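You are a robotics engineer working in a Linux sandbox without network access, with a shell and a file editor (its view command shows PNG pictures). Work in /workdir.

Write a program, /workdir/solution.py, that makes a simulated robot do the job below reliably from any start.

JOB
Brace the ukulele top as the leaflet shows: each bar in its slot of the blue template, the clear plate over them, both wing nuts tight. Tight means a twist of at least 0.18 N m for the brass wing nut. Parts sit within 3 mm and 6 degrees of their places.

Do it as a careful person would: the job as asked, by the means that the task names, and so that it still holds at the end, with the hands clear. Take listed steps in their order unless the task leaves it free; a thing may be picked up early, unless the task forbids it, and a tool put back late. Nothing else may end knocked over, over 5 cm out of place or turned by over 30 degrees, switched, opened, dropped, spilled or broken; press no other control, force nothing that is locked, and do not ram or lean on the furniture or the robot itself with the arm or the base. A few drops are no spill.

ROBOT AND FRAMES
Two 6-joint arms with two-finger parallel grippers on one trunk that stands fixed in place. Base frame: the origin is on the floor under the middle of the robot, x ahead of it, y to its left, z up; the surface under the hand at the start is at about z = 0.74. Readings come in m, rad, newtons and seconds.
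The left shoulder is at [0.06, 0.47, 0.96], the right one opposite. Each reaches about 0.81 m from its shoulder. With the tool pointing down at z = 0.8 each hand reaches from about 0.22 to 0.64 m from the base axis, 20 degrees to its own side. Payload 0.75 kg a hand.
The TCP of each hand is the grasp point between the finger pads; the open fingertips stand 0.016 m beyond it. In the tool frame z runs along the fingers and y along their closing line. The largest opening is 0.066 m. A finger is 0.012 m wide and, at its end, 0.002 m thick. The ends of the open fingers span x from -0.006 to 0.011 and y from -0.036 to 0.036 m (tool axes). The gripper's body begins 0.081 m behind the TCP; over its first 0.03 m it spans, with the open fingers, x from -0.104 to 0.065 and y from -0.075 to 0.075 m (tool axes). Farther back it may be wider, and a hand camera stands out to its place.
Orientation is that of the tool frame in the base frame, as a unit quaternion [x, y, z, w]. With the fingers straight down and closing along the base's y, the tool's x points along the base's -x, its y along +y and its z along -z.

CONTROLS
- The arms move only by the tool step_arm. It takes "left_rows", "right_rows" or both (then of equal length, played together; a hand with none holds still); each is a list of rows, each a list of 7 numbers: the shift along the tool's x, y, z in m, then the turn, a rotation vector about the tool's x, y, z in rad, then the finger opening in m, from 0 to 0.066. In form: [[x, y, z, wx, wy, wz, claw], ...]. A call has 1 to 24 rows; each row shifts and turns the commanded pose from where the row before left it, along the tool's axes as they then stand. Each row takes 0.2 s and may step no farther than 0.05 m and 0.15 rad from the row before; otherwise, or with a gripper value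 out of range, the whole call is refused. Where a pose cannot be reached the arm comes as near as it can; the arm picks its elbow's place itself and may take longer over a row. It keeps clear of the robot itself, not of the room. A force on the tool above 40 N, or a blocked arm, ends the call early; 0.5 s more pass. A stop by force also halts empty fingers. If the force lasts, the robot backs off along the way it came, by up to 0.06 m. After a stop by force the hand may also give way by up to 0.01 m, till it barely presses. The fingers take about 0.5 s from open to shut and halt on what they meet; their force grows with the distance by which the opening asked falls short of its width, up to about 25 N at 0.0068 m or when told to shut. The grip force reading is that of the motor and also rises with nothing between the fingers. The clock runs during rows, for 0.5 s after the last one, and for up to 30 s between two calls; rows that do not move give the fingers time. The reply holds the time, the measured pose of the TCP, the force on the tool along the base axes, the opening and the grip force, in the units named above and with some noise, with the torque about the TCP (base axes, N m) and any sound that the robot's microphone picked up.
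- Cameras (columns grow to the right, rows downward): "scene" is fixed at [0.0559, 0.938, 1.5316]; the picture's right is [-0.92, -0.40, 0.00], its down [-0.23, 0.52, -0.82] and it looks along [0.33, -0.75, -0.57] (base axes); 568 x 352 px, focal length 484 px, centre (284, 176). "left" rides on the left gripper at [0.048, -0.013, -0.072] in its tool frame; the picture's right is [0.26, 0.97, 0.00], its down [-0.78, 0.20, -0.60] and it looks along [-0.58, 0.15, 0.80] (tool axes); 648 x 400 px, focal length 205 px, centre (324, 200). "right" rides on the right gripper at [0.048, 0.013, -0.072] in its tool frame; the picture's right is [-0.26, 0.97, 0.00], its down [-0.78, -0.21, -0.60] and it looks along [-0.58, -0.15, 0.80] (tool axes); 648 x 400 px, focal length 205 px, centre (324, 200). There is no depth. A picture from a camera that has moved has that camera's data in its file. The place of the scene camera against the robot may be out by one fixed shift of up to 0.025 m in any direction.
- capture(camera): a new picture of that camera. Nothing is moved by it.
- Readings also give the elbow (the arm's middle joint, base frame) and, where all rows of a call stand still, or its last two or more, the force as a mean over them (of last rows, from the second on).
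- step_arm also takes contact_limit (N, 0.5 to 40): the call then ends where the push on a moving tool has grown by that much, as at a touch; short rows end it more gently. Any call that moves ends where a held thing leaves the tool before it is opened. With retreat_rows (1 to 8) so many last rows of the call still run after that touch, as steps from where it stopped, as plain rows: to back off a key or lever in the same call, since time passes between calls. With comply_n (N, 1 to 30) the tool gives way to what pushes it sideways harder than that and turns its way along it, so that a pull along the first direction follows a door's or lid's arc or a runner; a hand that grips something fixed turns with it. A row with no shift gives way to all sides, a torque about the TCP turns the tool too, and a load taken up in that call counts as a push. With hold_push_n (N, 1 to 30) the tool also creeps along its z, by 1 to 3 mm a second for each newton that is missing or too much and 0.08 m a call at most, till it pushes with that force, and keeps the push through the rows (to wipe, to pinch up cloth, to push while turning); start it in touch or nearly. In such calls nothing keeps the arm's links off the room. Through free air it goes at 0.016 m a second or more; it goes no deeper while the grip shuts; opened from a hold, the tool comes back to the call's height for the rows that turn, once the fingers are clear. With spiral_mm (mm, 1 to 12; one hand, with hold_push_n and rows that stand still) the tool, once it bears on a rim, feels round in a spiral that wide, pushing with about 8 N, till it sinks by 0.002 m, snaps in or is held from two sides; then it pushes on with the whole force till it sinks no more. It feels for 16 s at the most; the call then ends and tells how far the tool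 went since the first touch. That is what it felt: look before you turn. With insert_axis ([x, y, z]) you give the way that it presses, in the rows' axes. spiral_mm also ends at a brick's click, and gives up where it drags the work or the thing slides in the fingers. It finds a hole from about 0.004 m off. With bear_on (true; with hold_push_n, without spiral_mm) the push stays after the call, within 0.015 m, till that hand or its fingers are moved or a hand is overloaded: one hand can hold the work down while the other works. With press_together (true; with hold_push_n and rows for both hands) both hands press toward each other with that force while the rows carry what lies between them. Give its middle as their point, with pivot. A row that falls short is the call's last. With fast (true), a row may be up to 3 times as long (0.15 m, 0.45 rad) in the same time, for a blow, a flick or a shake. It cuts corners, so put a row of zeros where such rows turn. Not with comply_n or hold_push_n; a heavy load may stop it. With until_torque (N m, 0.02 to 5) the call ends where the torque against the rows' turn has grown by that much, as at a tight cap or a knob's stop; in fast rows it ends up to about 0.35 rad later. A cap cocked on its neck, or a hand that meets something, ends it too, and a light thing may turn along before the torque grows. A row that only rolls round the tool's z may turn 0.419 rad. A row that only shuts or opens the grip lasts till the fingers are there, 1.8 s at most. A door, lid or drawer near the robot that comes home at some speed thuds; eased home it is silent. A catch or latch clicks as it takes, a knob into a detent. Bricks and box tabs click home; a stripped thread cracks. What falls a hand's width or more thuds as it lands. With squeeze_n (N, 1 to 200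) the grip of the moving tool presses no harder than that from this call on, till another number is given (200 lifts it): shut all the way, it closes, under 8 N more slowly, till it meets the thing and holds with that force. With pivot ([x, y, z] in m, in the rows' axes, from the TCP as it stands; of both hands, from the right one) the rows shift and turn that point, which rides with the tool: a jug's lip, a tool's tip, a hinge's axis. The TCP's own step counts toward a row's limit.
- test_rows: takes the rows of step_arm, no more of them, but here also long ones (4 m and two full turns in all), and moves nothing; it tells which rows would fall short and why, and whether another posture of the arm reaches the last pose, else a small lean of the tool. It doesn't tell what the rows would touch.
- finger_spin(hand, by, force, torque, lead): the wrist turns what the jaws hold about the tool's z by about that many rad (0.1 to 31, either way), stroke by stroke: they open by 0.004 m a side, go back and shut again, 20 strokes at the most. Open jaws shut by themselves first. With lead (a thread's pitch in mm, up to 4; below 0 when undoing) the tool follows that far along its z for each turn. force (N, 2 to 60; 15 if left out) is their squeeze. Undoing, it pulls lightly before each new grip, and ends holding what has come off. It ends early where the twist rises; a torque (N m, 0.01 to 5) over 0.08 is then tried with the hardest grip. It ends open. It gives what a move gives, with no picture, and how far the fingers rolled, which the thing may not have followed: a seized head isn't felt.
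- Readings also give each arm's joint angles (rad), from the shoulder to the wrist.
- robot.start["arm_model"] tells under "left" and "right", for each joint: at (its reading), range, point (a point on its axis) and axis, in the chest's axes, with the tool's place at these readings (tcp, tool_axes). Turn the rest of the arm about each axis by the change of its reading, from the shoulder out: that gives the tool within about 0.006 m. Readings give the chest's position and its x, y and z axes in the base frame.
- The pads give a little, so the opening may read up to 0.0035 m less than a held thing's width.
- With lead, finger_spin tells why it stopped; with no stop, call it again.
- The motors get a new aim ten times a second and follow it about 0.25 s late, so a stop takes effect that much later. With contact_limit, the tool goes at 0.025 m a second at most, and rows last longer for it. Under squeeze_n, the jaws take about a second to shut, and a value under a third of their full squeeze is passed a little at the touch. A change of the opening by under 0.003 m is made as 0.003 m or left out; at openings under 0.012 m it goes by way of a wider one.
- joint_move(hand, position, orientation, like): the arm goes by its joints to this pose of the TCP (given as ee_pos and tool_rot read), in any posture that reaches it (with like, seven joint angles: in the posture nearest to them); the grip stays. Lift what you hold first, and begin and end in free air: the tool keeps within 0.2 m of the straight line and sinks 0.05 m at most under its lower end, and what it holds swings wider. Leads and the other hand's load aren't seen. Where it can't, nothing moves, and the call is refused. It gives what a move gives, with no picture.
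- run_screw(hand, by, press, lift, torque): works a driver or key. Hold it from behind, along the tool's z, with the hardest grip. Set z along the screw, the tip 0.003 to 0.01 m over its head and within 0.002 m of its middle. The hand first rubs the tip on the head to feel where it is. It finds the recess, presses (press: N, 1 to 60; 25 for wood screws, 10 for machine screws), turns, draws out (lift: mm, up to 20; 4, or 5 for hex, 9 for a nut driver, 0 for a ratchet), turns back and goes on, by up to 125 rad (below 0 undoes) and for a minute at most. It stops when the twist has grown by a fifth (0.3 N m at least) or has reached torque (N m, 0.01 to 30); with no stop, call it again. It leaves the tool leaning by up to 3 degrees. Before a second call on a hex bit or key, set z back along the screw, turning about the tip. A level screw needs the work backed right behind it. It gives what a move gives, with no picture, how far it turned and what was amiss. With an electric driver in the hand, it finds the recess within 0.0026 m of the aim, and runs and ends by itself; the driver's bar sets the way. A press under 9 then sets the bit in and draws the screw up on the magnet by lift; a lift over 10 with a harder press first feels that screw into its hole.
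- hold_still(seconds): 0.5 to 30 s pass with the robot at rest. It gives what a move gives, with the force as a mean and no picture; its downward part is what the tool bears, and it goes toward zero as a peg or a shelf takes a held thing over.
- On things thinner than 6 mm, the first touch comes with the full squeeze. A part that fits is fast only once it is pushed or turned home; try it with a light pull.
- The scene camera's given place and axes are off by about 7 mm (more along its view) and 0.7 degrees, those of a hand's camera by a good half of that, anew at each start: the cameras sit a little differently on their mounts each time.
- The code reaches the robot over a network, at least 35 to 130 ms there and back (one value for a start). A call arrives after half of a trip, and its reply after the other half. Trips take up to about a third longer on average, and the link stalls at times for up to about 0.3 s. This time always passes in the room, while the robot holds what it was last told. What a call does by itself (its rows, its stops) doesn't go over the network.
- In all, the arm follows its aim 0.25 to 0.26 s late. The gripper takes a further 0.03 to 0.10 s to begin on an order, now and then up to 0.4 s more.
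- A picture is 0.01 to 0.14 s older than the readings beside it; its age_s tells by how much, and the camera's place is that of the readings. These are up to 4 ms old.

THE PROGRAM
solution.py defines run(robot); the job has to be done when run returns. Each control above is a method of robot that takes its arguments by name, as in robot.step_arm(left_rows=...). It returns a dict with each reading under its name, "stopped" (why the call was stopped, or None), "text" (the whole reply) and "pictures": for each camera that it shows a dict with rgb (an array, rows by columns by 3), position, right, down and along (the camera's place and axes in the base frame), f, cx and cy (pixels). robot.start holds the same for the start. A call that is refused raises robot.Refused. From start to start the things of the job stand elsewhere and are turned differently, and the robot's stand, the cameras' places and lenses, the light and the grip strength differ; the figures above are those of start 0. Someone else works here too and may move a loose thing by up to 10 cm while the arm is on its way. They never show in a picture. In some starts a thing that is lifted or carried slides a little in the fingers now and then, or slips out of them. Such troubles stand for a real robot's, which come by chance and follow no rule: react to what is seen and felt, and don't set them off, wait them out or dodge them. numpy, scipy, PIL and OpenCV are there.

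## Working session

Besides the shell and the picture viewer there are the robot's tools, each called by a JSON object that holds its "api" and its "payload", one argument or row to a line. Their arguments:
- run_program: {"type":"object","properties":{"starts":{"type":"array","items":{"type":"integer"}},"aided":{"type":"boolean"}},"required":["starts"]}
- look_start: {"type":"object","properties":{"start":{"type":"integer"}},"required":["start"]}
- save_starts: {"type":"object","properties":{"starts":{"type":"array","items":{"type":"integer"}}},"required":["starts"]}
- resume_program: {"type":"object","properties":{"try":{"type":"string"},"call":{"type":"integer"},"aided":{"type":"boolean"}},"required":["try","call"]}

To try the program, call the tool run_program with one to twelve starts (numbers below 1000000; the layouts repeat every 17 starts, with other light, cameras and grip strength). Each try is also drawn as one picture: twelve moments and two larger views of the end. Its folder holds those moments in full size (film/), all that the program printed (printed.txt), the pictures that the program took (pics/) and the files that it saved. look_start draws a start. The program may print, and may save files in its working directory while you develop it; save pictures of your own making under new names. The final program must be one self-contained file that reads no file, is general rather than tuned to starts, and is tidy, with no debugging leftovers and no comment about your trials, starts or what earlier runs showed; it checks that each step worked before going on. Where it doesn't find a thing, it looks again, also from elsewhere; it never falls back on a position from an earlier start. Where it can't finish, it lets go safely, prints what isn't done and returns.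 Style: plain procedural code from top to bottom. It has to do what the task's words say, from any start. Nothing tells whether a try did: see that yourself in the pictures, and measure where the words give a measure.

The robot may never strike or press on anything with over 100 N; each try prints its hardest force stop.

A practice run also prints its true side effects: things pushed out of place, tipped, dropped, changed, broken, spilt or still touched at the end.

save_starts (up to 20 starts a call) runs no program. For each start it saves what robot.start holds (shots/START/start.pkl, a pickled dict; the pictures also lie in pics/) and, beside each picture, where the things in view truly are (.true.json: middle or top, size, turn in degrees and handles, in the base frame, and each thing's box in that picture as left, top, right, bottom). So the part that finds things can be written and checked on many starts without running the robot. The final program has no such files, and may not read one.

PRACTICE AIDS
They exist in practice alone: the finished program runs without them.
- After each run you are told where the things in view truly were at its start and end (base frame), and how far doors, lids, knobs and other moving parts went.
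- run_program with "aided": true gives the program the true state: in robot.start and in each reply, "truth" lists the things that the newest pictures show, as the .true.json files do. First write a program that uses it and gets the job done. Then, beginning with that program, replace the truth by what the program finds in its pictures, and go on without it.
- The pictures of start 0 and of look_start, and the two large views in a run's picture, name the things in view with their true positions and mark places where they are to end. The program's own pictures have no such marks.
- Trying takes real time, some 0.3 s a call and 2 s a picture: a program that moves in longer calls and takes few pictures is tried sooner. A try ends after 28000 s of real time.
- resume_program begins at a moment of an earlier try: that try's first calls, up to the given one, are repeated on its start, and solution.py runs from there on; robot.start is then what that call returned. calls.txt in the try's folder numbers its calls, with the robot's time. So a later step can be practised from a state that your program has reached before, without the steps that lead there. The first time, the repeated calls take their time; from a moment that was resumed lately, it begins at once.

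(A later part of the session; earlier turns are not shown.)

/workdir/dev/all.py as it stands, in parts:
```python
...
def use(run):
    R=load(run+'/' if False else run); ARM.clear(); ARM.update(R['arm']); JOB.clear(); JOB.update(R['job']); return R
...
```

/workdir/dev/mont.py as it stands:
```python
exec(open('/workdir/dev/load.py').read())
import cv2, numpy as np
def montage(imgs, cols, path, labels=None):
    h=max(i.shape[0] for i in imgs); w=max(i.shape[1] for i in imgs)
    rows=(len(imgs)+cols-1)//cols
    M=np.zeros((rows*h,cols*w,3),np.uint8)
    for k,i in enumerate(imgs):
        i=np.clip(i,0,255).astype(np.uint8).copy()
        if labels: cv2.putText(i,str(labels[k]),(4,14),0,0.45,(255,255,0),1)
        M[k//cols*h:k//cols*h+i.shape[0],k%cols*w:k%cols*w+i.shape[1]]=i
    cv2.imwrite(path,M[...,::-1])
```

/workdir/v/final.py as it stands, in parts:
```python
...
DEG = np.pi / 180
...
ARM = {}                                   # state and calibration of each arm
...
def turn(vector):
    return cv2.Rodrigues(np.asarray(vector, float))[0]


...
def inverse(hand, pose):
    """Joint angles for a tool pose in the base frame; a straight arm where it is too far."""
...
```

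```bash
cd /workdir; sed -n '/bars checked/,$p' runs/033_start120/log.txt | grep -v -E "calib|candidate" | cut -c1-260 | head -80
```

```text
[356 752s] MARK bars checked
[356 752s]   detour 128 -12.53 (-15.3,-29.8,121.6 y-137.8 p0.0 r-165.7) (-226.1,-428.9,260.0 y177.9 p0.0 r180.0) [43. 43.]
[362 774s] study plate (175.0,-0.1,25.2 y90.0 p-0.1 r0.2) 0.883 None
[362 774s] plan plate 12.821 right (-65.2,1.8,14.6 y10.2 p18.4 r150.3) 36.109 3.709
[362 774s] drag left (169.5,123.3,31.0 y147.4 p-35.0 r180.0) 0.444 [-31.91  85.15   0.  ]
[369 790s]   down 9.0 [-1.    1.   -0.29] [ 2.7 -1.9  1.5] 0.278
[370 791s]   down 7.5 [-1.39  1.49 -1.49] [-1.2  0.9  2. ] 0.003
[371 792s]   down 6.0 [-2.03  1.97 -2.56] [-7.5  4.3  3.4] -0.002
[372 793s]   down 4.5 [-1.98  2.   -1.13] [-8.7  5.5  4.6] 0.774
[373 795s]   down 3.0 [-1.34  1.46  0.56] [-1.   0.8  3.8] 1.137
[374 796s]   down 1.5 [-1.29  1.49  1.99] [-9.   5.3  5.9] 2.139
[375 797s] MARK pressed
[376 802s]   dragged (135.6,203.7,26.3 y147.4 p-35.2 r-179.8) [ 9.  -6.2 -4.1]
[382 811s] study plate (166.3,29.0,25.9 y91.9 p0.0 r0.6) 0.837 None
[382 811s] plan plate 9.768 left (60.8,2.9,16.1 y-10.8 p-26.0 r156.5) 41.122 6.218
[382 811s] drag left (158.5,151.3,32.7 y149.0 p-28.0 r180.0) 0.291 [-19.39  56.04   0.  ]
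[386 820s]   down 9.0 [-2.36  1.92 -5.29] [-8.7  5.2  3.5] -0.887
[387 821s]   down 7.5 [-2.03  1.75 -3.78] [-5.6  4.3  2.7] -0.587
[388 822s]   down 6.0 [-1.32  1.13 -1.91] [-0.1  0.6  1.8] -0.186
[389 824s]   down 4.5 [-1.45  1.47 -1.92] [-1.8  1.8  1.9] -0.166
[390 825s]   down 3.0 [-1.47  1.45 -1.06] [-5.  3.  3.] 0.396
[391 826s]   down 1.5 [-1.31  1.29  0.47] [-6.8  3.1  5.1] 1.431
[392 827s] MARK pressed
[393 831s]   dragged (137.6,200.4,32.2 y148.9 p-27.9 r-179.6) [ 9.  -5.  -0.7]
[399 839s] study plate (162.9,42.4,25.6 y92.4 p-0.1 r0.8) 0.835 None
[399 839s] plan plate 7.336 left (42.0,2.9,16.1 y-10.8 p-26.0 r156.5) 41.122 6.218
[399 839s] drag left (153.9,164.6,32.2 y149.8 p-28.0 r180.0) 0.215 [-14.84  42.67   0.  ]
[403 847s]   down 9.0 [0.66 0.67 0.15] [ 1.3 -1.2  2.2] 0.599
[404 848s]   down 7.5 [0.57 0.77 0.49] [ 1.1 -1.1  3.1] 0.94
[405 849s]   down 6.0 [-0.41  1.44 -2.25] [-5.1  2.5  2.4] -0.149
[406 850s]   down 4.5 [-0.36  1.51 -1.22] [-2.   2.   4.1] 0.617
[407 852s]   down 3.0 [-0.23  1.54 -0.15] [-2.6  2.8  3.2] 0.749
[408 853s]   down 1.5 [0.67 1.12 0.91] [0.9 0.  2.6] 0.952
[409 854s]   down 0.0 [0.81 1.02 2.31] [-1.8  1.   5.8] 2.219
[410 855s]   down -1.5 [0.96 0.9  3.8 ] [-4.   3.   6.2] 2.816
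[411 856s] MARK pressed
[412 859s]   dragged (139.2,195.3,34.4 y149.1 p-29.3 r-179.8) [ 8.5 -6.9  1.2]
[418 868s] study plate (157.4,59.1,25.9 y93.6 p0.0 r1.1) 0.894 None
[418 868s] plan plate 4.898 left (32.0,1.1,9.2 y167.7 p40.5 r-161.5) 39.761 9.982
[421 876s] refine plate (157.6,60.3,22.8 y93.2 p-2.1 r1.1) 0.497 [ 0.21  1.25 -3.13] None
[427 885s] gap plate 22.2 [-1.55  0.22 -1.99] [-7.3  2.9  6.5]
[429 888s] grip plate 0.766 [  0.5    0.07   0.14  -6.29 -24.42   6.4 ] (155.7,63.9,42.8 y92.7 p0.7 r-11.9) None
[429 888s] held plate 1.355
[430 889s] STOPPED step_arm stopped in row 6 (left hand): the force on the tool passed its limit at 40 N (the readings are from after the stop); the commanded pose is now the measured one
[430 889s] TEXT step_arm stops so far: 1, the hardest at 40 N | stopped in row 6 (left hand): the force on the tool passed its limit at 40 N (the readings are from after the stop); the commanded pose is now the measured one
[430 889s] SETBACK clear plate the left arm stopped: stopped in row 6 (left hand): the force on the tool passed its limit at 40 N (the readings are from after the stop); the commanded pose is now the measured one 
[431 890s] TEXT step_arm stops so far: 1, the hardest at 40 N
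[432 891s] TEXT step_arm stops so far: 1, the hardest at 40 N
[433 893s] TEXT step_arm stops so far: 1, the hardest at 40 N
[434 894s] TEXT joint_move stops so far: 1, the hardest at 40 N
[434 894s] held plate inf
[434 894s] spot plate inf None
[434 894s] spot plate inf None
[434 894s] SETBACK clear plate there is no place to put the plate down 
[435 897s] TEXT step_arm stops so far: 1, the hardest at 40 N
[436 898s] TEXT step_arm stops so far: 1, the hardest at 40 N
[437 899s] TEXT step_arm stops so far: 1, the hardest at 40 N
[437 899s] held plate inf
[437 899s] spot plate inf None
[437 899s] spot plate inf None
[437 899s] SETBACK clear plate there is no place to put the plate down 
[438 902s] TEXT step_arm stops so far: 1, the hardest at 40 N
[438 902s] held plate inf
[438 902s] spot plate inf None
[438 902s] spot plate inf None
[438 902s] SETBACK clear plate there is no place to put the plate down 
[439 905s] TEXT step_arm stops so far: 1, the hardest at 40 N
[439 905s] held plate inf
[439 905s] spot plate inf None
[439 905s] spot plate inf None
[439 905s] SETBACK clear plate there is no place to put the plate down 
[440 908s] TEXT step_arm stops so far: 1, the hardest at 40 N
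[440 908s] held plate inf
[440 908s] spot plate inf None
[440 908s] spot plate inf None
[440 908s] SETBACK clear plate there is no place to put the plate down 
[441 911s] TEXT step_arm stops so far: 1, the hardest at 40 N
[441 911s] held plate inf
[441 911s] spot plate inf None
[441 911s] spot plate inf None
```

View /workdir/runs/033_start120/film.png

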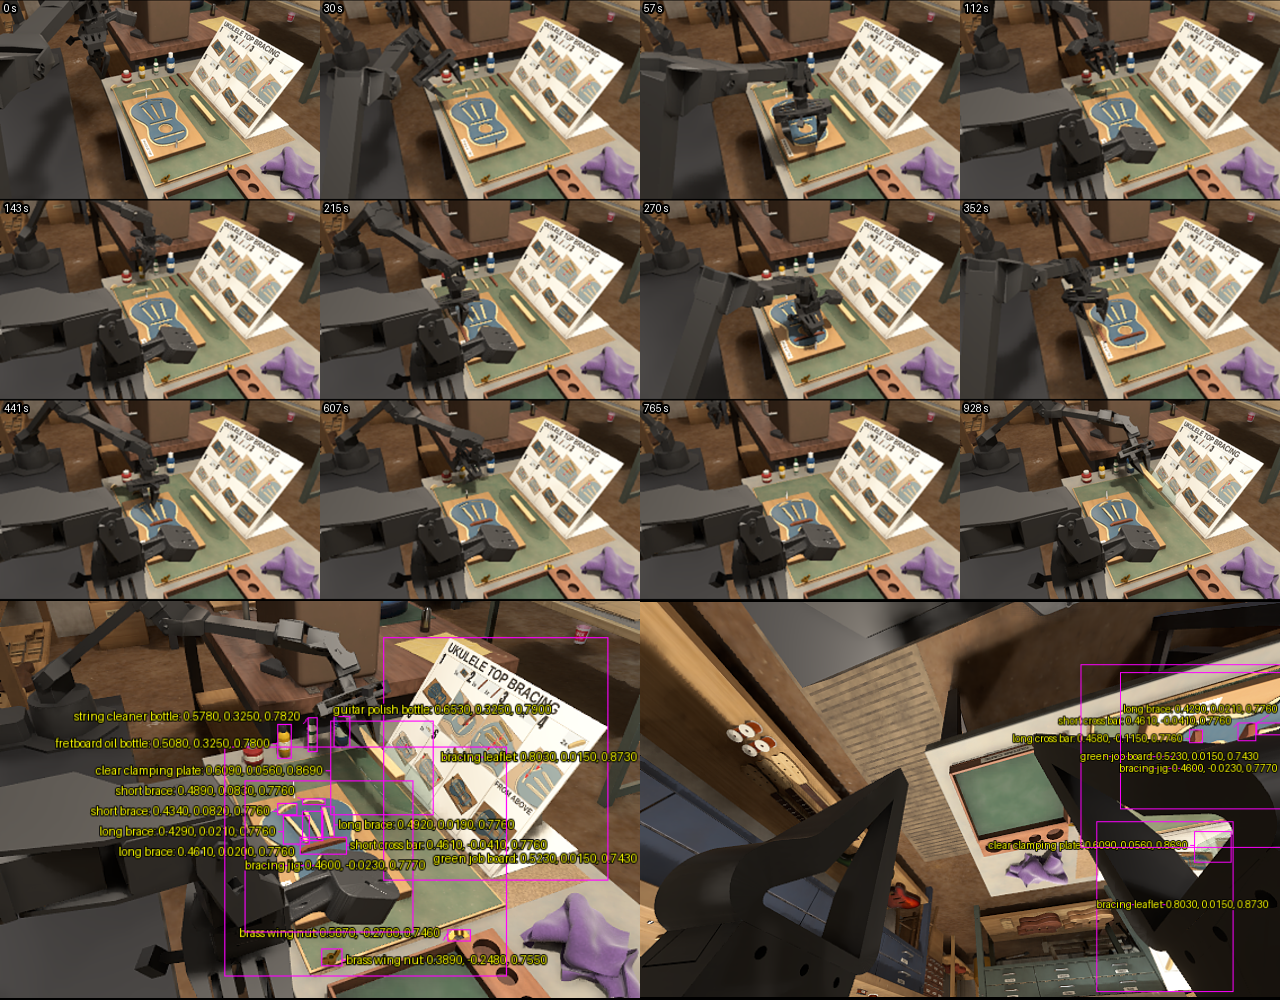

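```bash
cd /workdir; cat > dev/t75.py <<'P'
exec(open('/workdir/dev/all.py').read())
np.set_printoptions(linewidth=200,suppress=True,precision=3)
R=use('033_start120')
for i in range(419,436):
    n,k,d=R['calls'][i]
    if n=='capture': print(i+1,'capture'); continue
    rows=k.get('left_rows')
    print(i+1,n,len(rows or []),'ang',np.array(d['left_joint angles']),'F',d['left_ft_force'],'T',d['left_torque'],'gap',d['left_finger_gap'],np.array(d['left_ee_pos']))
    if i+1==430: print(np.array(rows)); print(d['text'])
print(ARM['left']['barred'],ARM['left']['trim'], ARM['left']['fit'][:8]/DEG)
P
python3 dev/t75.py; ls runs/033_start120/pics | tail -5; grep -n -E "aim|detour" runs/033_start120/log.txt | cut -c1-200 | tail -20
```

```text
420 step_arm 24 ang [0.48 1.1  0.   0.76 0.71 0.82 1.67] F [-2.8, 0.1, 1.8] T [0.11, 0.13, -0.11] gap 0.04 [0.62 0.07 0.81]
421 capture
422 step_arm 7 ang [0.47 1.14 0.   0.78 0.81 0.79 1.56] F [-10.8, 5.3, 2.4] T [0.02, 0.03, -0.06] gap 0.04 [0.62 0.07 0.78]
423 step_arm 7 ang [0.47 1.14 0.   0.78 0.79 0.8  1.59] F [-10.1, 4.4, 3.3] T [0.06, 0.14, -0.12] gap 0.04 [0.62 0.07 0.78]
424 step_arm 6 ang [0.47 1.17 0.   0.77 0.81 0.78 1.55] F [-9.8, 5.2, 6.2] T [0.04, 0.17, -0.16] gap 0.04 [0.62 0.07 0.77]
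425 step_arm 2 ang [0.47 1.18 0.   0.77 0.81 0.78 1.55] F [-4.8, 1.8, 4.0] T [-0.08, -0.09, 0.11] gap 0.04 [0.62 0.07 0.77]
426 step_arm 2 ang [0.47 1.18 0.   0.77 0.81 0.78 1.55] F [-3.5, 0.2, 4.9] T [0.01, -0.11, 0.07] gap 0.04 [0.62 0.07 0.77]
427 step_arm 2 ang [0.47 1.18 0.   0.77 0.81 0.78 1.56] F [-7.3, 2.9, 6.5] T [-0.1, 0.1, 0.1] gap 0.0222 [0.62 0.07 0.77]
428 step_arm 11 ang [0.47 1.12 0.   0.79 0.76 0.83 1.61] F [11.4, -5.7, -8.6] T [0.02, -0.11, 0.11] gap 0.0196 [0.61 0.08 0.79]
429 capture
430 step_arm 18 ang [0.47 1.07 0.   0.81 0.7  0.9  1.71] F [-10.6, 5.3, -1.2] T [0.02, -0.05, 0.04] gap 0.0196 [0.6  0.08 0.81]
[[ 0.02 -0.01 -0.02  0.01  0.01  0.01  0.  ]
 [ 0.01 -0.   -0.01  0.   -0.   -0.    0.  ]
 [ 0.01 -0.   -0.01  0.   -0.   -0.    0.  ]
 [ 0.01  0.01  0.01 -0.02  0.   -0.02  0.  ]
 [ 0.01  0.01  0.   -0.02  0.   -0.01  0.  ]
 [ 0.01  0.01  0.   -0.02  0.   -0.01  0.  ]
 [ 0.01  0.01  0.   -0.02  0.   -0.01  0.  ]
 [ 0.01  0.01  0.   -0.02  0.   -0.01  0.  ]
 [ 0.    0.01  0.   -0.02  0.   -0.01  0.  ]
 [ 0.    0.01  0.   -0.02  0.   -0.01  0.  ]
 [ 0.    0.01  0.   -0.02 -0.   -0.01  0.  ]
 [ 0.    0.01  0.   -0.02 -0.   -0.01  0.  ]
 [ 0.    0.01  0.   -0.02 -0.   -0.01  0.  ]
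 [ 0.    0.01  0.   -0.02 -0.   -0.01  0.  ]
 [ 0.    0.01  0.   -0.02 -0.   -0.01  0.  ]
 [ 0.    0.01  0.   -0.02 -0.   -0.01  0.  ]
 [-0.02  0.    0.02 -0.01 -0.01 -0.01  0.  ]
 [ 0.    0.    0.    0.    0.    0.    0.  ]]
clock: 889.3
left_ee_pos: [0.6032, 0.0797, 0.8091]
left_tool_rot: [0.667, -0.658, 0.293, 0.19]
left_ft_force: [-10.6, 5.3, -1.2]
left_torque: [0.02, -0.05, 0.04]
left_finger_gap: 0.0196
left_gripper_force: 33.1
left_joint angles: [0.471, 1.073, 0.0, 0.805, 0.705, 0.895, 1.707]
left_elbow: [0.3201, 0.3371, 1.0511]
right_ee_pos: [0.2359, -0.437, 1.0064]
right_tool_rot: [0.01, 0.999, 0.045, -0.003]
right_ft_force: [0.7, -0.8, -0.4]
right_torque: [0.01, -0.01, 0.02]
right_finger_gap: 0.0659
right_gripper_force: 0.0
right_joint angles: [0.086, -0.6, 0.0, 2.29, 0.091, 1.449, 0.094]
right_elbow: [-0.0599, -0.48, 1.241]
left joints allow a turn about the tool's z of: [4.712, -1.222]
chest position: [-0.0002, -0.0002, 0.9598]
chest axes: [[1.0, 0.0, -0.0001], [0.0, 1.0, 0.0], [0.0001, 0.0, 1.0]]
stops so far: 1, the hardest at 40 N
stopped in row 6 (left hand): the force on the tool passed its limit at 40 N (the readings are from after the stop); the commanded pose is now the measured one
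431 step_arm 2 ang [0.47 1.07 0.   0.8  0.7  0.9  1.71] F [-10.9, 4.6, -0.1] T [0.02, -0.03, 0.09] gap 0.0196 [0.61 0.08 0.81]
432 step_arm 2 ang [0.47 1.07 0.   0.8  0.7  0.9  1.71] F [-10.3, 5.4, -0.9] T [0.05, -0.04, 0.06] gap 0.0196 [0.61 0.08 0.81]
433 step_arm 6 ang [0.46 1.02 0.   0.77 0.66 0.96 1.76] F [1.3, -0.9, -7.1] T [-0.01, -0.09, 0.14] gap 0.0196 [0.61 0.08 0.85]
434 joint_move 0 ang [0.46 1.02 0.   0.78 0.66 0.96 1.76] F [10.2, -5.2, -3.8] T [0.11, 0.15, -0.09] gap 0.0196 [0.61 0.08 0.85]
435 step_arm 2 ang [0.46 1.02 0.   0.78 0.66 0.96 1.76] F [9.3, -4.6, -3.5] T [0.16, 0.11, -0.07] gap 0.0196 [0.61 0.08 0.85]
436 step_arm 2 ang [0.46 1.02 0.   0.78 0.66 0.96 1.76] F [8.3, -3.9, -3.9] T [0.12, 0.13, -0.07] gap 0.0196 [0.61 0.08 0.85]
[array([-0.69,  0.63,  1.08, -0.85,  0.78, -1.74])] [-0.    0.02 -0.01 -0.    0.    0.01] [ 0.   -0.24 -0.19 -1.47 -0.06  2.05 -0.07 -0.11]
464_left.png
467_left.json
467_left.png
475_left.json
475_left.png
10:[32 69s]   detour 128 -12.53 (-28.1,-216.0,117.1 y180.0 p8.6 r-180.0) (-226.1,-428.9,260.0 y177.9 p0.0 r180.0) [43. 43.]
19:[58 126s]   detour 14 -0.607 (189.9,286.8,131.6 y90.0 p-0.0 r165.7) (201.8,303.0,114.4 y-65.4 p8.6 r-165.7) [41.9  20.41]
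76:[91 228s]   detour 33 -2.579 (-226.1,-428.9,260.0 y177.9 p0.0 r-180.0) (-33.4,-69.2,85.0 y-155.1 p25.8 r151.4) [43.   20.99]
84:[107 256s] aim (-3.7,-7.4,0.5 y-0.6 p-0.0 r0.2) None
90:[122 284s]   detour 128 -12.53 (6.2,-76.6,94.2 y-163.8 p0.0 r-165.7) (-226.1,-428.9,260.0 y177.9 p0.0 r180.0) [35.07 43.  ]
99:[146 342s]   detour 39 -3.132 (-226.1,-428.9,260.0 y177.9 p0.0 r-180.0) (-49.4,-48.2,94.8 y-130.9 p8.6 r151.4) [43.   29.19]
107:[161 369s] aim (-3.9,-7.8,-0.3 y-0.6 p0.2 r0.1) None
113:[176 397s]   detour 128 -12.53 (4.6,-26.3,98.9 y150.0 p-8.6 r-180.0) (-226.1,-428.9,260.0 y177.9 p0.0 r180.0) [43. 43.]
121:[195 441s] aim (-3.6,-6.9,-0.2 y-0.5 p0.4 r0.0) None
134:[230 506s] aim (-4.1,-7.8,-1.4 y-0.9 p0.0 r0.4) None
148:[263 572s] aim (-3.0,-7.2,-0.2 y-0.6 p0.3 r0.0) None
162:[295 634s] aim (-3.0,-8.1,0.1 y-0.9 p-0.4 r-0.3) None
175:[330 700s] aim (-2.8,-7.6,0.1 y-0.9 p-0.1 r-0.2) None
181:[352 743s]   detour 44 -3.619 (-226.1,-428.9,260.0 y177.9 p0.0 r-180.0) (19.8,-87.0,119.2 y-137.8 p-8.6 r151.4) [43. 43.]
190:[356 752s]   detour 128 -12.53 (-15.3,-29.8,121.6 y-137.8 p0.0 r-165.7) (-226.1,-428.9,260.0 y177.9 p0.0 r180.0) [43. 43.]
```

```bash
cd /workdir; ls runs/033_start120/film runs/033_start120/pics | tail -22; python3 - <<'P'
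import cv2,numpy as np,glob
d='runs/033_start120/'
a=cv2.imread(sorted(glob.glob(d+'film/*.png'))[-1]); print(a.shape)
fs=sorted(glob.glob(d+'pics/*_left.png'))[-2:]
h,w=a.shape[:2]
c=cv2.resize(a[int(h*.05):int(h*.65),int(w*.35):int(w*.85)],(1296,800),interpolation=cv2.INTER_CUBIC)
cv2.imwrite('v/x.png',np.vstack([c,np.hstack([cv2.imread(f) for f in fs])]))
P
head -84 runs/033_start120/log.txt | grep -v candidate | cut -c1-200; grep -n "^43[0-4]\|^42[89]" runs/033_start120/calls.txt | cut -c1-300
```

```text
399_right.json
399_right.png
404_left.json
404_left.png
406_left.json
406_left.png
425_left.json
425_left.png
427_left.json
427_left.png
442_left.json
442_left.png
444_left.json
444_left.png
462_left.json
462_left.png
464_left.json
464_left.png
467_left.json
467_left.png
475_left.json
475_left.png
(400, 640, 3)
[2 0s] jig 295 (479.9,-2.9,728.0 y2.1 p0.4 r1.7)
[8 16s] calib right 379 0.87 [ 16.69  20.72  -3.69 -72.4  -23.01  21.99] 1
[10 20s] calib right 384 0.86 [ -2.98  -3.08  -0.4   28.72 -11.67   9.16] 1
[12 25s] calib right 401 0.94 [-0.76 -0.2  -1.08  0.9  -5.24 -0.85] 1
[14 30s] calib right 371 0.92 [-2.76 -2.22 -2.63  3.84 -6.83  1.52] 1
[16 35s] calib right 355 0.89 [ 0.08  0.4   0.09 -2.35 -2.34  1.12] 1
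[19 44s] calib right 362 0.82 [-0.68  3.02  1.31 -9.12 -4.21 -4.45] 1
[21 47s] calib right 356 0.9 [-1.46  2.08 -1.54 -6.28 -6.7  -4.28] 1
[23 50s] calib right 317 0.96 [ 0.91 -0.47  0.65  1.48  5.27  0.64] 1
[32 69s]   detour 128 -12.53 (-28.1,-216.0,117.1 y180.0 p8.6 r-180.0) (-226.1,-428.9,260.0 y177.9 p0.0 r180.0) [43. 43.]
[35 83s] calib left 286 0.91 [18.13 10.87 -1.46  9.17 12.41 19.04] 1
[37 86s] calib left 367 0.89 [ -3.54  -0.42   0.82  -9.24 -22.86   0.96] 1
[39 90s] calib left 361 0.81 [-0.68 -0.13 -0.09 -0.36 -0.63  1.32] 1
[42 98s] calib left 364 0.92 [ 0.78 -0.34  0.01 -1.21  5.2  -1.95] 1
[44 103s] calib left 338 0.85 [ -0.39   3.45  -0.67 -10.24  -3.37  -7.51] 1
[46 108s] calib left 413 0.91 [ 0.88 -0.17  0.69  1.26  7.99  1.27] 1
[48 112s] calib left 384 0.87 [ 1.25  0.2   0.08 -0.01  7.66  3.07] 1
[50 114s] calib left 377 0.84 [ 1.05  0.75 -0.84 -1.    8.03  4.96] 1
[58 126s]   detour 14 -0.607 (189.9,286.8,131.6 y90.0 p-0.0 r165.7) (201.8,303.0,114.4 y-65.4 p8.6 r-165.7) [41.9  20.41]
[72 188s] study long cross bar (205.5,237.7,14.6 y90.0 p0.0 r-1.8) 0.87 None
[72 188s] plan long cross bar 8.55 left (38.3,3.1,16.1 y178.3 p6.8 r-165.9) 27.878 4.85
[76 200s] refine long cross bar (205.3,238.7,13.3 y90.0 p1.0 r-0.3) 0.94 [-0.24  1.02 -0.16] None
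[79 205s] gap long cross bar 7.8 [-2.08 -0.03  0.6 ] [ 7.2 -2.4  4. ]
[81 207s] grip long cross bar 0.849 [  1.4    0.12   0.4  -17.6  -21.92  -4.71] (204.8,238.0,45.3 y90.3 p2.4 r-12.8) None
[81 207s] held long cross bar inf
[81 207s] spot long cross bar 0.456 (-83.0,-60.0,33.5 y90.0 p0.0 r0.0)
[83 211s]   slid? 0.34 [   0.71   -0.04    0.83  -27.66 -167.67  -18.96]
[83 211s] grip long cross bar 0.191 [-2.9  -1.2  -0.78 66.59  0.93 49.47] (-32.8,-26.9,64.3 y94.1 p0.5 r-5.2) None
[91 228s]   detour 33 -2.579 (-226.1,-428.9,260.0 y177.9 p0.0 r-180.0) (-33.4,-69.2,85.0 y-155.1 p25.8 r151.4) [43.   20.99]
[96 239s] study long cross bar (-81.0,-58.6,34.4 y90.2 p0.9 r-8.7) 0.89 None
[96 239s] plan long cross bar 1.074 right (1.4,0.0,14.9 y180.0 p-7.0 r180.0) 25.0 8.5
[99 244s] refine long cross bar (-81.9,-58.4,35.0 y90.4 p0.6 r-1.0) 0.688 [-0.91  0.19  1.51] None
[103 250s] gap long cross bar 7.8 [ 0.76 -0.47 -0.03] [-1.3 -2.9  3.8]
[105 252s] grip long cross bar 0.861 [ 0.11  0.17 -0.05 -0.42 -1.46  4.71] (-80.7,-58.0,71.7 y90.2 p0.1 r-1.0) None
[105 252s] held long cross bar 0.071
[107 256s] grip long cross bar 0.905 [ 0.04  0.06  0.02 -5.56  0.45 -0.99] (-0.5,-75.3,57.8 y-0.2 p0.1 r0.5) None
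[107 256s] aim (-3.7,-7.4,0.5 y-0.6 p-0.0 r0.2) None
428:428 887.5 s step_arm
429:429 887.5 s capture
430:430 889.3 s step_arm
431:431 890.2 s step_arm
432:432 891.2 s step_arm
433:433 893.0 s step_arm
434:434 893.8 s joint_move
```

View /workdir/v/x.png

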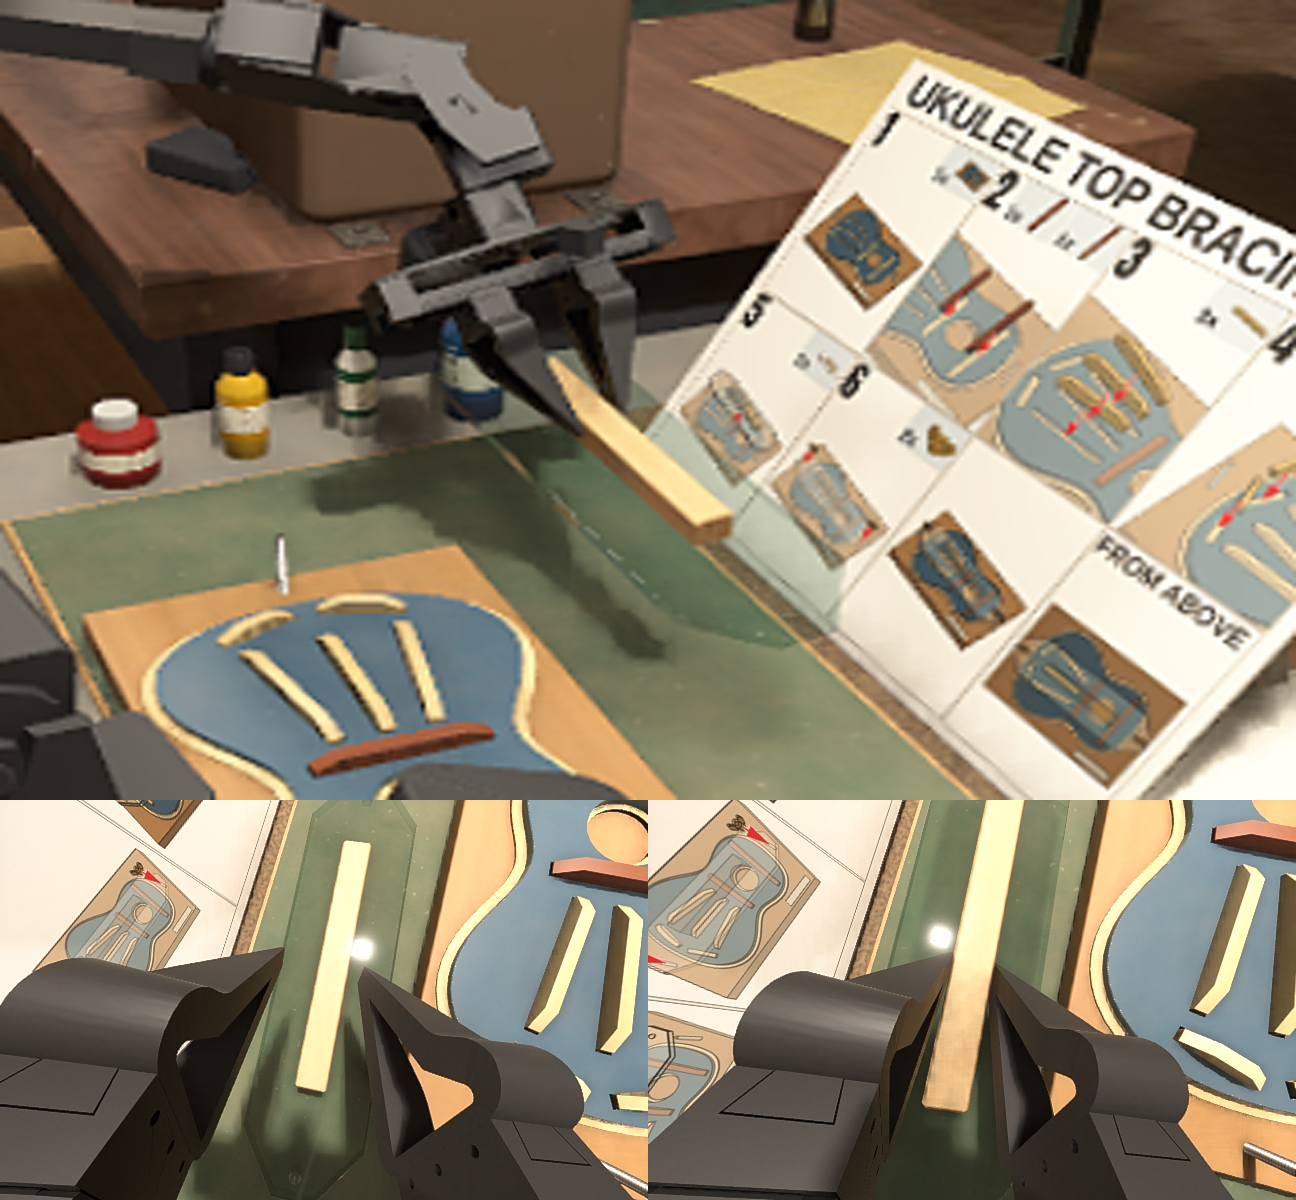

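```bash
cd /workdir; cat > dev/t76.py <<'P'
exec(open('/workdir/dev/all.py').read())
np.set_printoptions(linewidth=200,suppress=True,precision=3)
R=use('033_start120')
def pose_of_reply(d): return np.array(d['left_ee_pos']),Rotation.from_quat(d['left_tool_rot']).as_matrix()
for rng in (range(78,90),range(426,434)):
  for i in rng:
    n,k,d=R['calls'][i]
    if n=='capture': print(i+1,'capture'); continue
    rows=k.get('left_rows')
    print(i+1,n,len(rows or []),'t',d['clock'],'ang',np.array(d['left_joint angles']),'F',d['left_ft_force'],'gap',d['left_finger_gap'],np.array(d['left_ee_pos']), d['stopped'], [l for l in d['text'].split('\n') if not l.startswith(('clock','left_','right_','chest','left j'))])
    if i+1 in (82,430):
        j=i-1
        while R['calls'][j][0]=='capture': j-=1
        p=pose_of_reply(R['calls'][j][2])
        for r in rows:
            p=p[0]+p[1]@r[:3],p[1]@turn(r[3:6]); print('     ',p[0],inverse('left',p))
P
python3 dev/t76.py
```

```text
79 step_arm 2 t 205.0 ang [ 0.33  1.15  0.    0.66 -0.    1.07  1.91] F [7.2, -2.4, 4.0] gap 0.0078 [0.67 0.26 0.77] None []
80 step_arm 6 t 206.8 ang [ 0.33  1.09  0.    0.65 -0.    1.15  1.91] F [3.0, -1.1, -4.4] gap 0.0078 [0.66 0.26 0.8 ] None []
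81 capture
82 step_arm 13 t 211.1 ang [0.91 0.97 0.   0.82 0.02 1.23 2.6 ] F [5.0, 5.9, 7.4] gap 0.0092 [ 0.43 -0.01  0.82] None []
      [0.66 0.26 0.82] [-0.33  0.3   0.43  0.01  1.19 -1.91]
      [0.65 0.24 0.82] [-0.37  0.31  0.45 -0.    1.19 -1.95]
      [0.64 0.22 0.82] [-0.41  0.32  0.47 -0.01  1.2  -1.98]
      [0.61 0.18 0.82] [-0.48  0.33  0.49 -0.02  1.2  -2.05]
      [0.59 0.14 0.82] [-0.55  0.34  0.51 -0.03  1.21 -2.13]
      [0.56 0.1  0.82] [-0.63  0.35  0.53 -0.04  1.21 -2.2 ]
      [0.52 0.07 0.82] [-0.7   0.37  0.55 -0.05  1.22 -2.27]
      [0.49 0.04 0.82] [-0.77  0.38  0.57 -0.06  1.23 -2.34]
      [0.45 0.01 0.82] [-0.85  0.39  0.59 -0.07  1.23 -2.41]
      [ 0.41 -0.02  0.82] [-0.92  0.41  0.61 -0.08  1.24 -2.49]
      [ 0.37 -0.04  0.82] [-0.99  0.42  0.63 -0.08  1.25 -2.56]
      [ 0.37 -0.04  0.8 ] [-0.99  0.38  0.65 -0.09  1.2  -2.55]
      [ 0.37 -0.04  0.8 ] [-0.99  0.38  0.65 -0.09  1.2  -2.55]
83 capture
84 step_arm 7 t 213.4 ang [1.   1.   0.   0.83 0.04 1.19 2.56] F [-1.4, -1.1, 2.5] gap 0.0078 [ 0.38 -0.04  0.79] None []
85 step_arm 7 t 215.4 ang [0.98 0.99 0.   0.86 0.05 1.17 2.56] F [-1.9, 2.0, 1.4] gap 0.0078 [ 0.38 -0.03  0.79] None []
86 step_arm 7 t 217.3 ang [0.99 1.01 0.   0.82 0.05 1.18 2.56] F [1.2, -2.8, 2.0] gap 0.0078 [ 0.38 -0.04  0.79] None []
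87 step_arm 4 t 218.7 ang [0.99 1.01 0.   0.84 0.05 1.17 2.56] F [1.1, 0.1, 5.6] gap 0.0078 [ 0.38 -0.03  0.79] None []
88 step_arm 2 t 219.7 ang [0.99 1.01 0.   0.84 0.05 1.17 2.56] F [3.0, -5.1, 9.8] gap 0.0078 [ 0.38 -0.04  0.79] None []
89 step_arm 2 t 221.7 ang [0.99 1.01 0.   0.84 0.05 1.17 2.56] F [0.9, -0.4, -1.3] gap 0.0178 [ 0.38 -0.04  0.79] None []
90 step_arm 6 t 223.5 ang [0.99 0.94 0.   0.84 0.05 1.24 2.56] F [8.6, -12.8, -2.5] gap 0.0178 [ 0.38 -0.03  0.83] None []
427 step_arm 2 t 884.6 ang [0.47 1.18 0.   0.77 0.81 0.78 1.56] F [-7.3, 2.9, 6.5] gap 0.0222 [0.62 0.07 0.77] None []
428 step_arm 11 t 887.5 ang [0.47 1.12 0.   0.79 0.76 0.83 1.61] F [11.4, -5.7, -8.6] gap 0.0196 [0.61 0.08 0.79] None []
429 capture
430 step_arm 18 t 889.3 ang [0.47 1.07 0.   0.81 0.7  0.9  1.71] F [-10.6, 5.3, -1.2] gap 0.0196 [0.6  0.08 0.81] stopped in row 6 (left hand): the force on the tool passed its limit at 40 N (the readings are from after the stop); the commanded pose is now the measured one ['stops so far: 1, the hardest at 40 N', 'stopped in row 6 (left hand): the force on the tool passed its limit at 40 N (the readings are from after the stop); the commanded pose is now the measured one']
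      [0.62 0.08 0.81] [-0.47  0.28  0.58 -0.74  0.85 -1.64]
      [0.62 0.08 0.83] [-0.47  0.31  0.57 -0.72  0.88 -1.68]
      [0.62 0.08 0.85] [-0.47  0.34  0.56 -0.69  0.91 -1.71]
      [0.6  0.07 0.85] [-0.49  0.36  0.61 -0.71  0.9  -1.72]
      [0.59 0.06 0.85] [-0.5   0.38  0.65 -0.72  0.89 -1.72]
      [0.58 0.05 0.85] [-0.52  0.41  0.69 -0.73  0.88 -1.73]
      [0.57 0.05 0.85] [-0.54  0.43  0.73 -0.74  0.87 -1.73]
      [0.56 0.04 0.85] [-0.55  0.45  0.77 -0.75  0.86 -1.73]
      [0.55 0.03 0.85] [-0.57  0.47  0.81 -0.76  0.85 -1.74]
      [0.53 0.03 0.85] [-0.59  0.49  0.85 -0.77  0.85 -1.74]
      [0.52 0.02 0.85] [-0.6   0.51  0.88 -0.78  0.84 -1.75]
      [0.51 0.02 0.85] [-0.62  0.53  0.92 -0.79  0.83 -1.75]
      [0.49 0.02 0.85] [-0.64  0.55  0.96 -0.8   0.82 -1.76]
      [0.48 0.01 0.85] [-0.65  0.57  1.   -0.82  0.81 -1.76]
      [0.47 0.01 0.85] [-0.67  0.59  1.04 -0.83  0.81 -1.76]
      [0.46 0.01 0.85] [-0.69  0.61  1.08 -0.84  0.8  -1.77]
      [0.45 0.01 0.83] [-0.69  0.57  1.08 -0.85  0.78 -1.74]
      [0.45 0.01 0.83] [-0.69  0.57  1.08 -0.85  0.78 -1.74]
431 step_arm 2 t 890.2 ang [0.47 1.07 0.   0.8  0.7  0.9  1.71] F [-10.9, 4.6, -0.1] gap 0.0196 [0.61 0.08 0.81] None ['stops so far: 1, the hardest at 40 N']
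432 step_arm 2 t 891.2 ang [0.47 1.07 0.   0.8  0.7  0.9  1.71] F [-10.3, 5.4, -0.9] gap 0.0196 [0.61 0.08 0.81] None ['stops so far: 1, the hardest at 40 N']
433 step_arm 6 t 893.0 ang [0.46 1.02 0.   0.77 0.66 0.96 1.76] F [1.3, -0.9, -7.1] gap 0.0196 [0.61 0.08 0.85] None ['stops so far: 1, the hardest at 40 N']
434 joint_move 0 t 893.8 ang [0.46 1.02 0.   0.78 0.66 0.96 1.76] F [10.2, -5.2, -3.8] gap 0.0196 [0.61 0.08 0.85] None ['stops so far: 1, the hardest at 40 N']
```

```bash
cd /workdir; python3 - <<'P'
exec(open('/workdir/dev/all.py').read())
R=use('033_start120')
ims=[]
for i in (75,80,82):
    n,k,d=R['calls'][i]; ims.append(cv2.imdecode(d['pictures']['left']['rgb'],1))
montage(ims,3,'/workdir/v/x.png')
P
grep -h "aim " runs/033_start1*/log.txt | wc -l; for s in 104 108 112 113 114 115 116 117 118 119 121; do echo $s $(grep " aim " runs/033_start$s/log.txt | sed 's/.*aim (\([^,]*\),\([^,]*\),.*/\1,\2/' | tr '\n' ' '); done; grep -h "detour 128" runs/033*/log.txt | cut -c1-170 | sort -k5 -n | head -30
```

```text
134
104 -0.1,0.6 0.0,-0.1 0.1,0.7 -0.1,0.8 0.1,0.9 0.0,0.7 0.2,1.1 -0.4,0.5 0.3,0.4 -0.0,0.1 -0.3,0.0 0.6,1.3
108 0.2,-0.2 -0.5,0.4 0.2,0.7 -0.4,0.9 -0.7,0.7 -0.4,0.8 -0.6,0.7 -0.4,-0.1 -0.2,0.3 0.3,1.3 0.1,-0.3
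112 -0.2,-0.1 0.0,0.0 0.0,-0.0 0.1,0.2 0.3,0.1 0.2,0.1 0.1,-0.4 0.0,-0.4 0.3,-1.3 0.5,0.7 0.3,0.6 0.2,0.8 0.2,0.6 -0.6,-0.8 1.4,-0.3 1.3,-0.0 0.9,0.1 0.3,0.7 -0.3,-0.7
113 -0.4,-0.7 0.3,-0.4 0.2,0.2 -0.5,-0.9 -0.1,-0.3 -0.2,0.1 0.3,-0.4 -0.9,-0.5 -0.1,-0.9 -0.1,0.4 -0.1,0.0
114 0.0,0.3 0.2,0.1 0.2,0.1 0.2,0.5 0.1,0.2 -0.3,0.0 -0.7,0.1 0.1,-0.6 -0.1,-1.9 -0.3,-0.9 -0.1,-0.8
115 0.3,0.1 0.2,-0.0 0.4,0.3 0.2,-0.2 0.3,0.3 0.4,0.2 0.3,-0.3 0.6,-0.0 -0.1,-0.1 0.1,-0.2 0.4,-0.9
116 -0.6,0.1 0.3,0.4 0.2,0.6 0.3,0.4 0.1,0.5 0.4,-0.1 -0.3,0.3 0.1,0.1 -0.3,-0.5 1.5,0.3 1.6,0.5
117 0.3,0.2 -0.1,-0.1 0.0,0.1 -0.2,-0.6 0.4,0.2 0.4,0.0 0.0,0.0 -0.3,-0.1 1.3,-0.4 0.8,-0.8
118 -0.4,0.1 -0.2,0.4 0.2,0.5 0.4,-1.2 0.3,0.8 0.5,0.5 0.7,0.5 -0.0,-0.6 -0.6,0.6 2.2,0.3
119 0.2,-0.1 0.5,-0.1 0.1,0.1 -0.7,-0.9 0.4,-0.7 -0.2,0.1 0.1,-0.4 -0.0,-0.6 3.3,-0.6 0.1,-0.5 -1.0,-0.5
121 -0.2,0.2 0.0,-0.2 0.5,0.2 0.6,-0.3 0.5,0.5 0.9,-0.3 0.2,0.5 -0.5,-0.2 -0.8,-0.8 -0.5,0.4
[230 530s]   detour 128 -13.893 (264.8,332.2,99.6 y-151.7 p0.0 r180.0) (254.6,328.1,56.4 y-66.5 p-7.0 r180.0) [26.79  9.27]
[122 284s]   detour 128 -12.53 (6.2,-76.6,94.2 y-163.8 p0.0 r-165.7) (-226.1,-428.9,260.0 y177.9 p0.0 r180.0) [35.07 43.  ]
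[176 397s]   detour 128 -12.53 (4.6,-26.3,98.9 y150.0 p-8.6 r-180.0) (-226.1,-428.9,260.0 y177.9 p0.0 r180.0) [43. 43.]
[32 69s]   detour 128 -12.53 (-28.1,-216.0,117.1 y180.0 p8.6 r-180.0) (-226.1,-428.9,260.0 y177.9 p0.0 r180.0) [43. 43.]
[356 752s]   detour 128 -12.53 (-15.3,-29.8,121.6 y-137.8 p0.0 r-165.7) (-226.1,-428.9,260.0 y177.9 p0.0 r180.0) [43. 43.]
```

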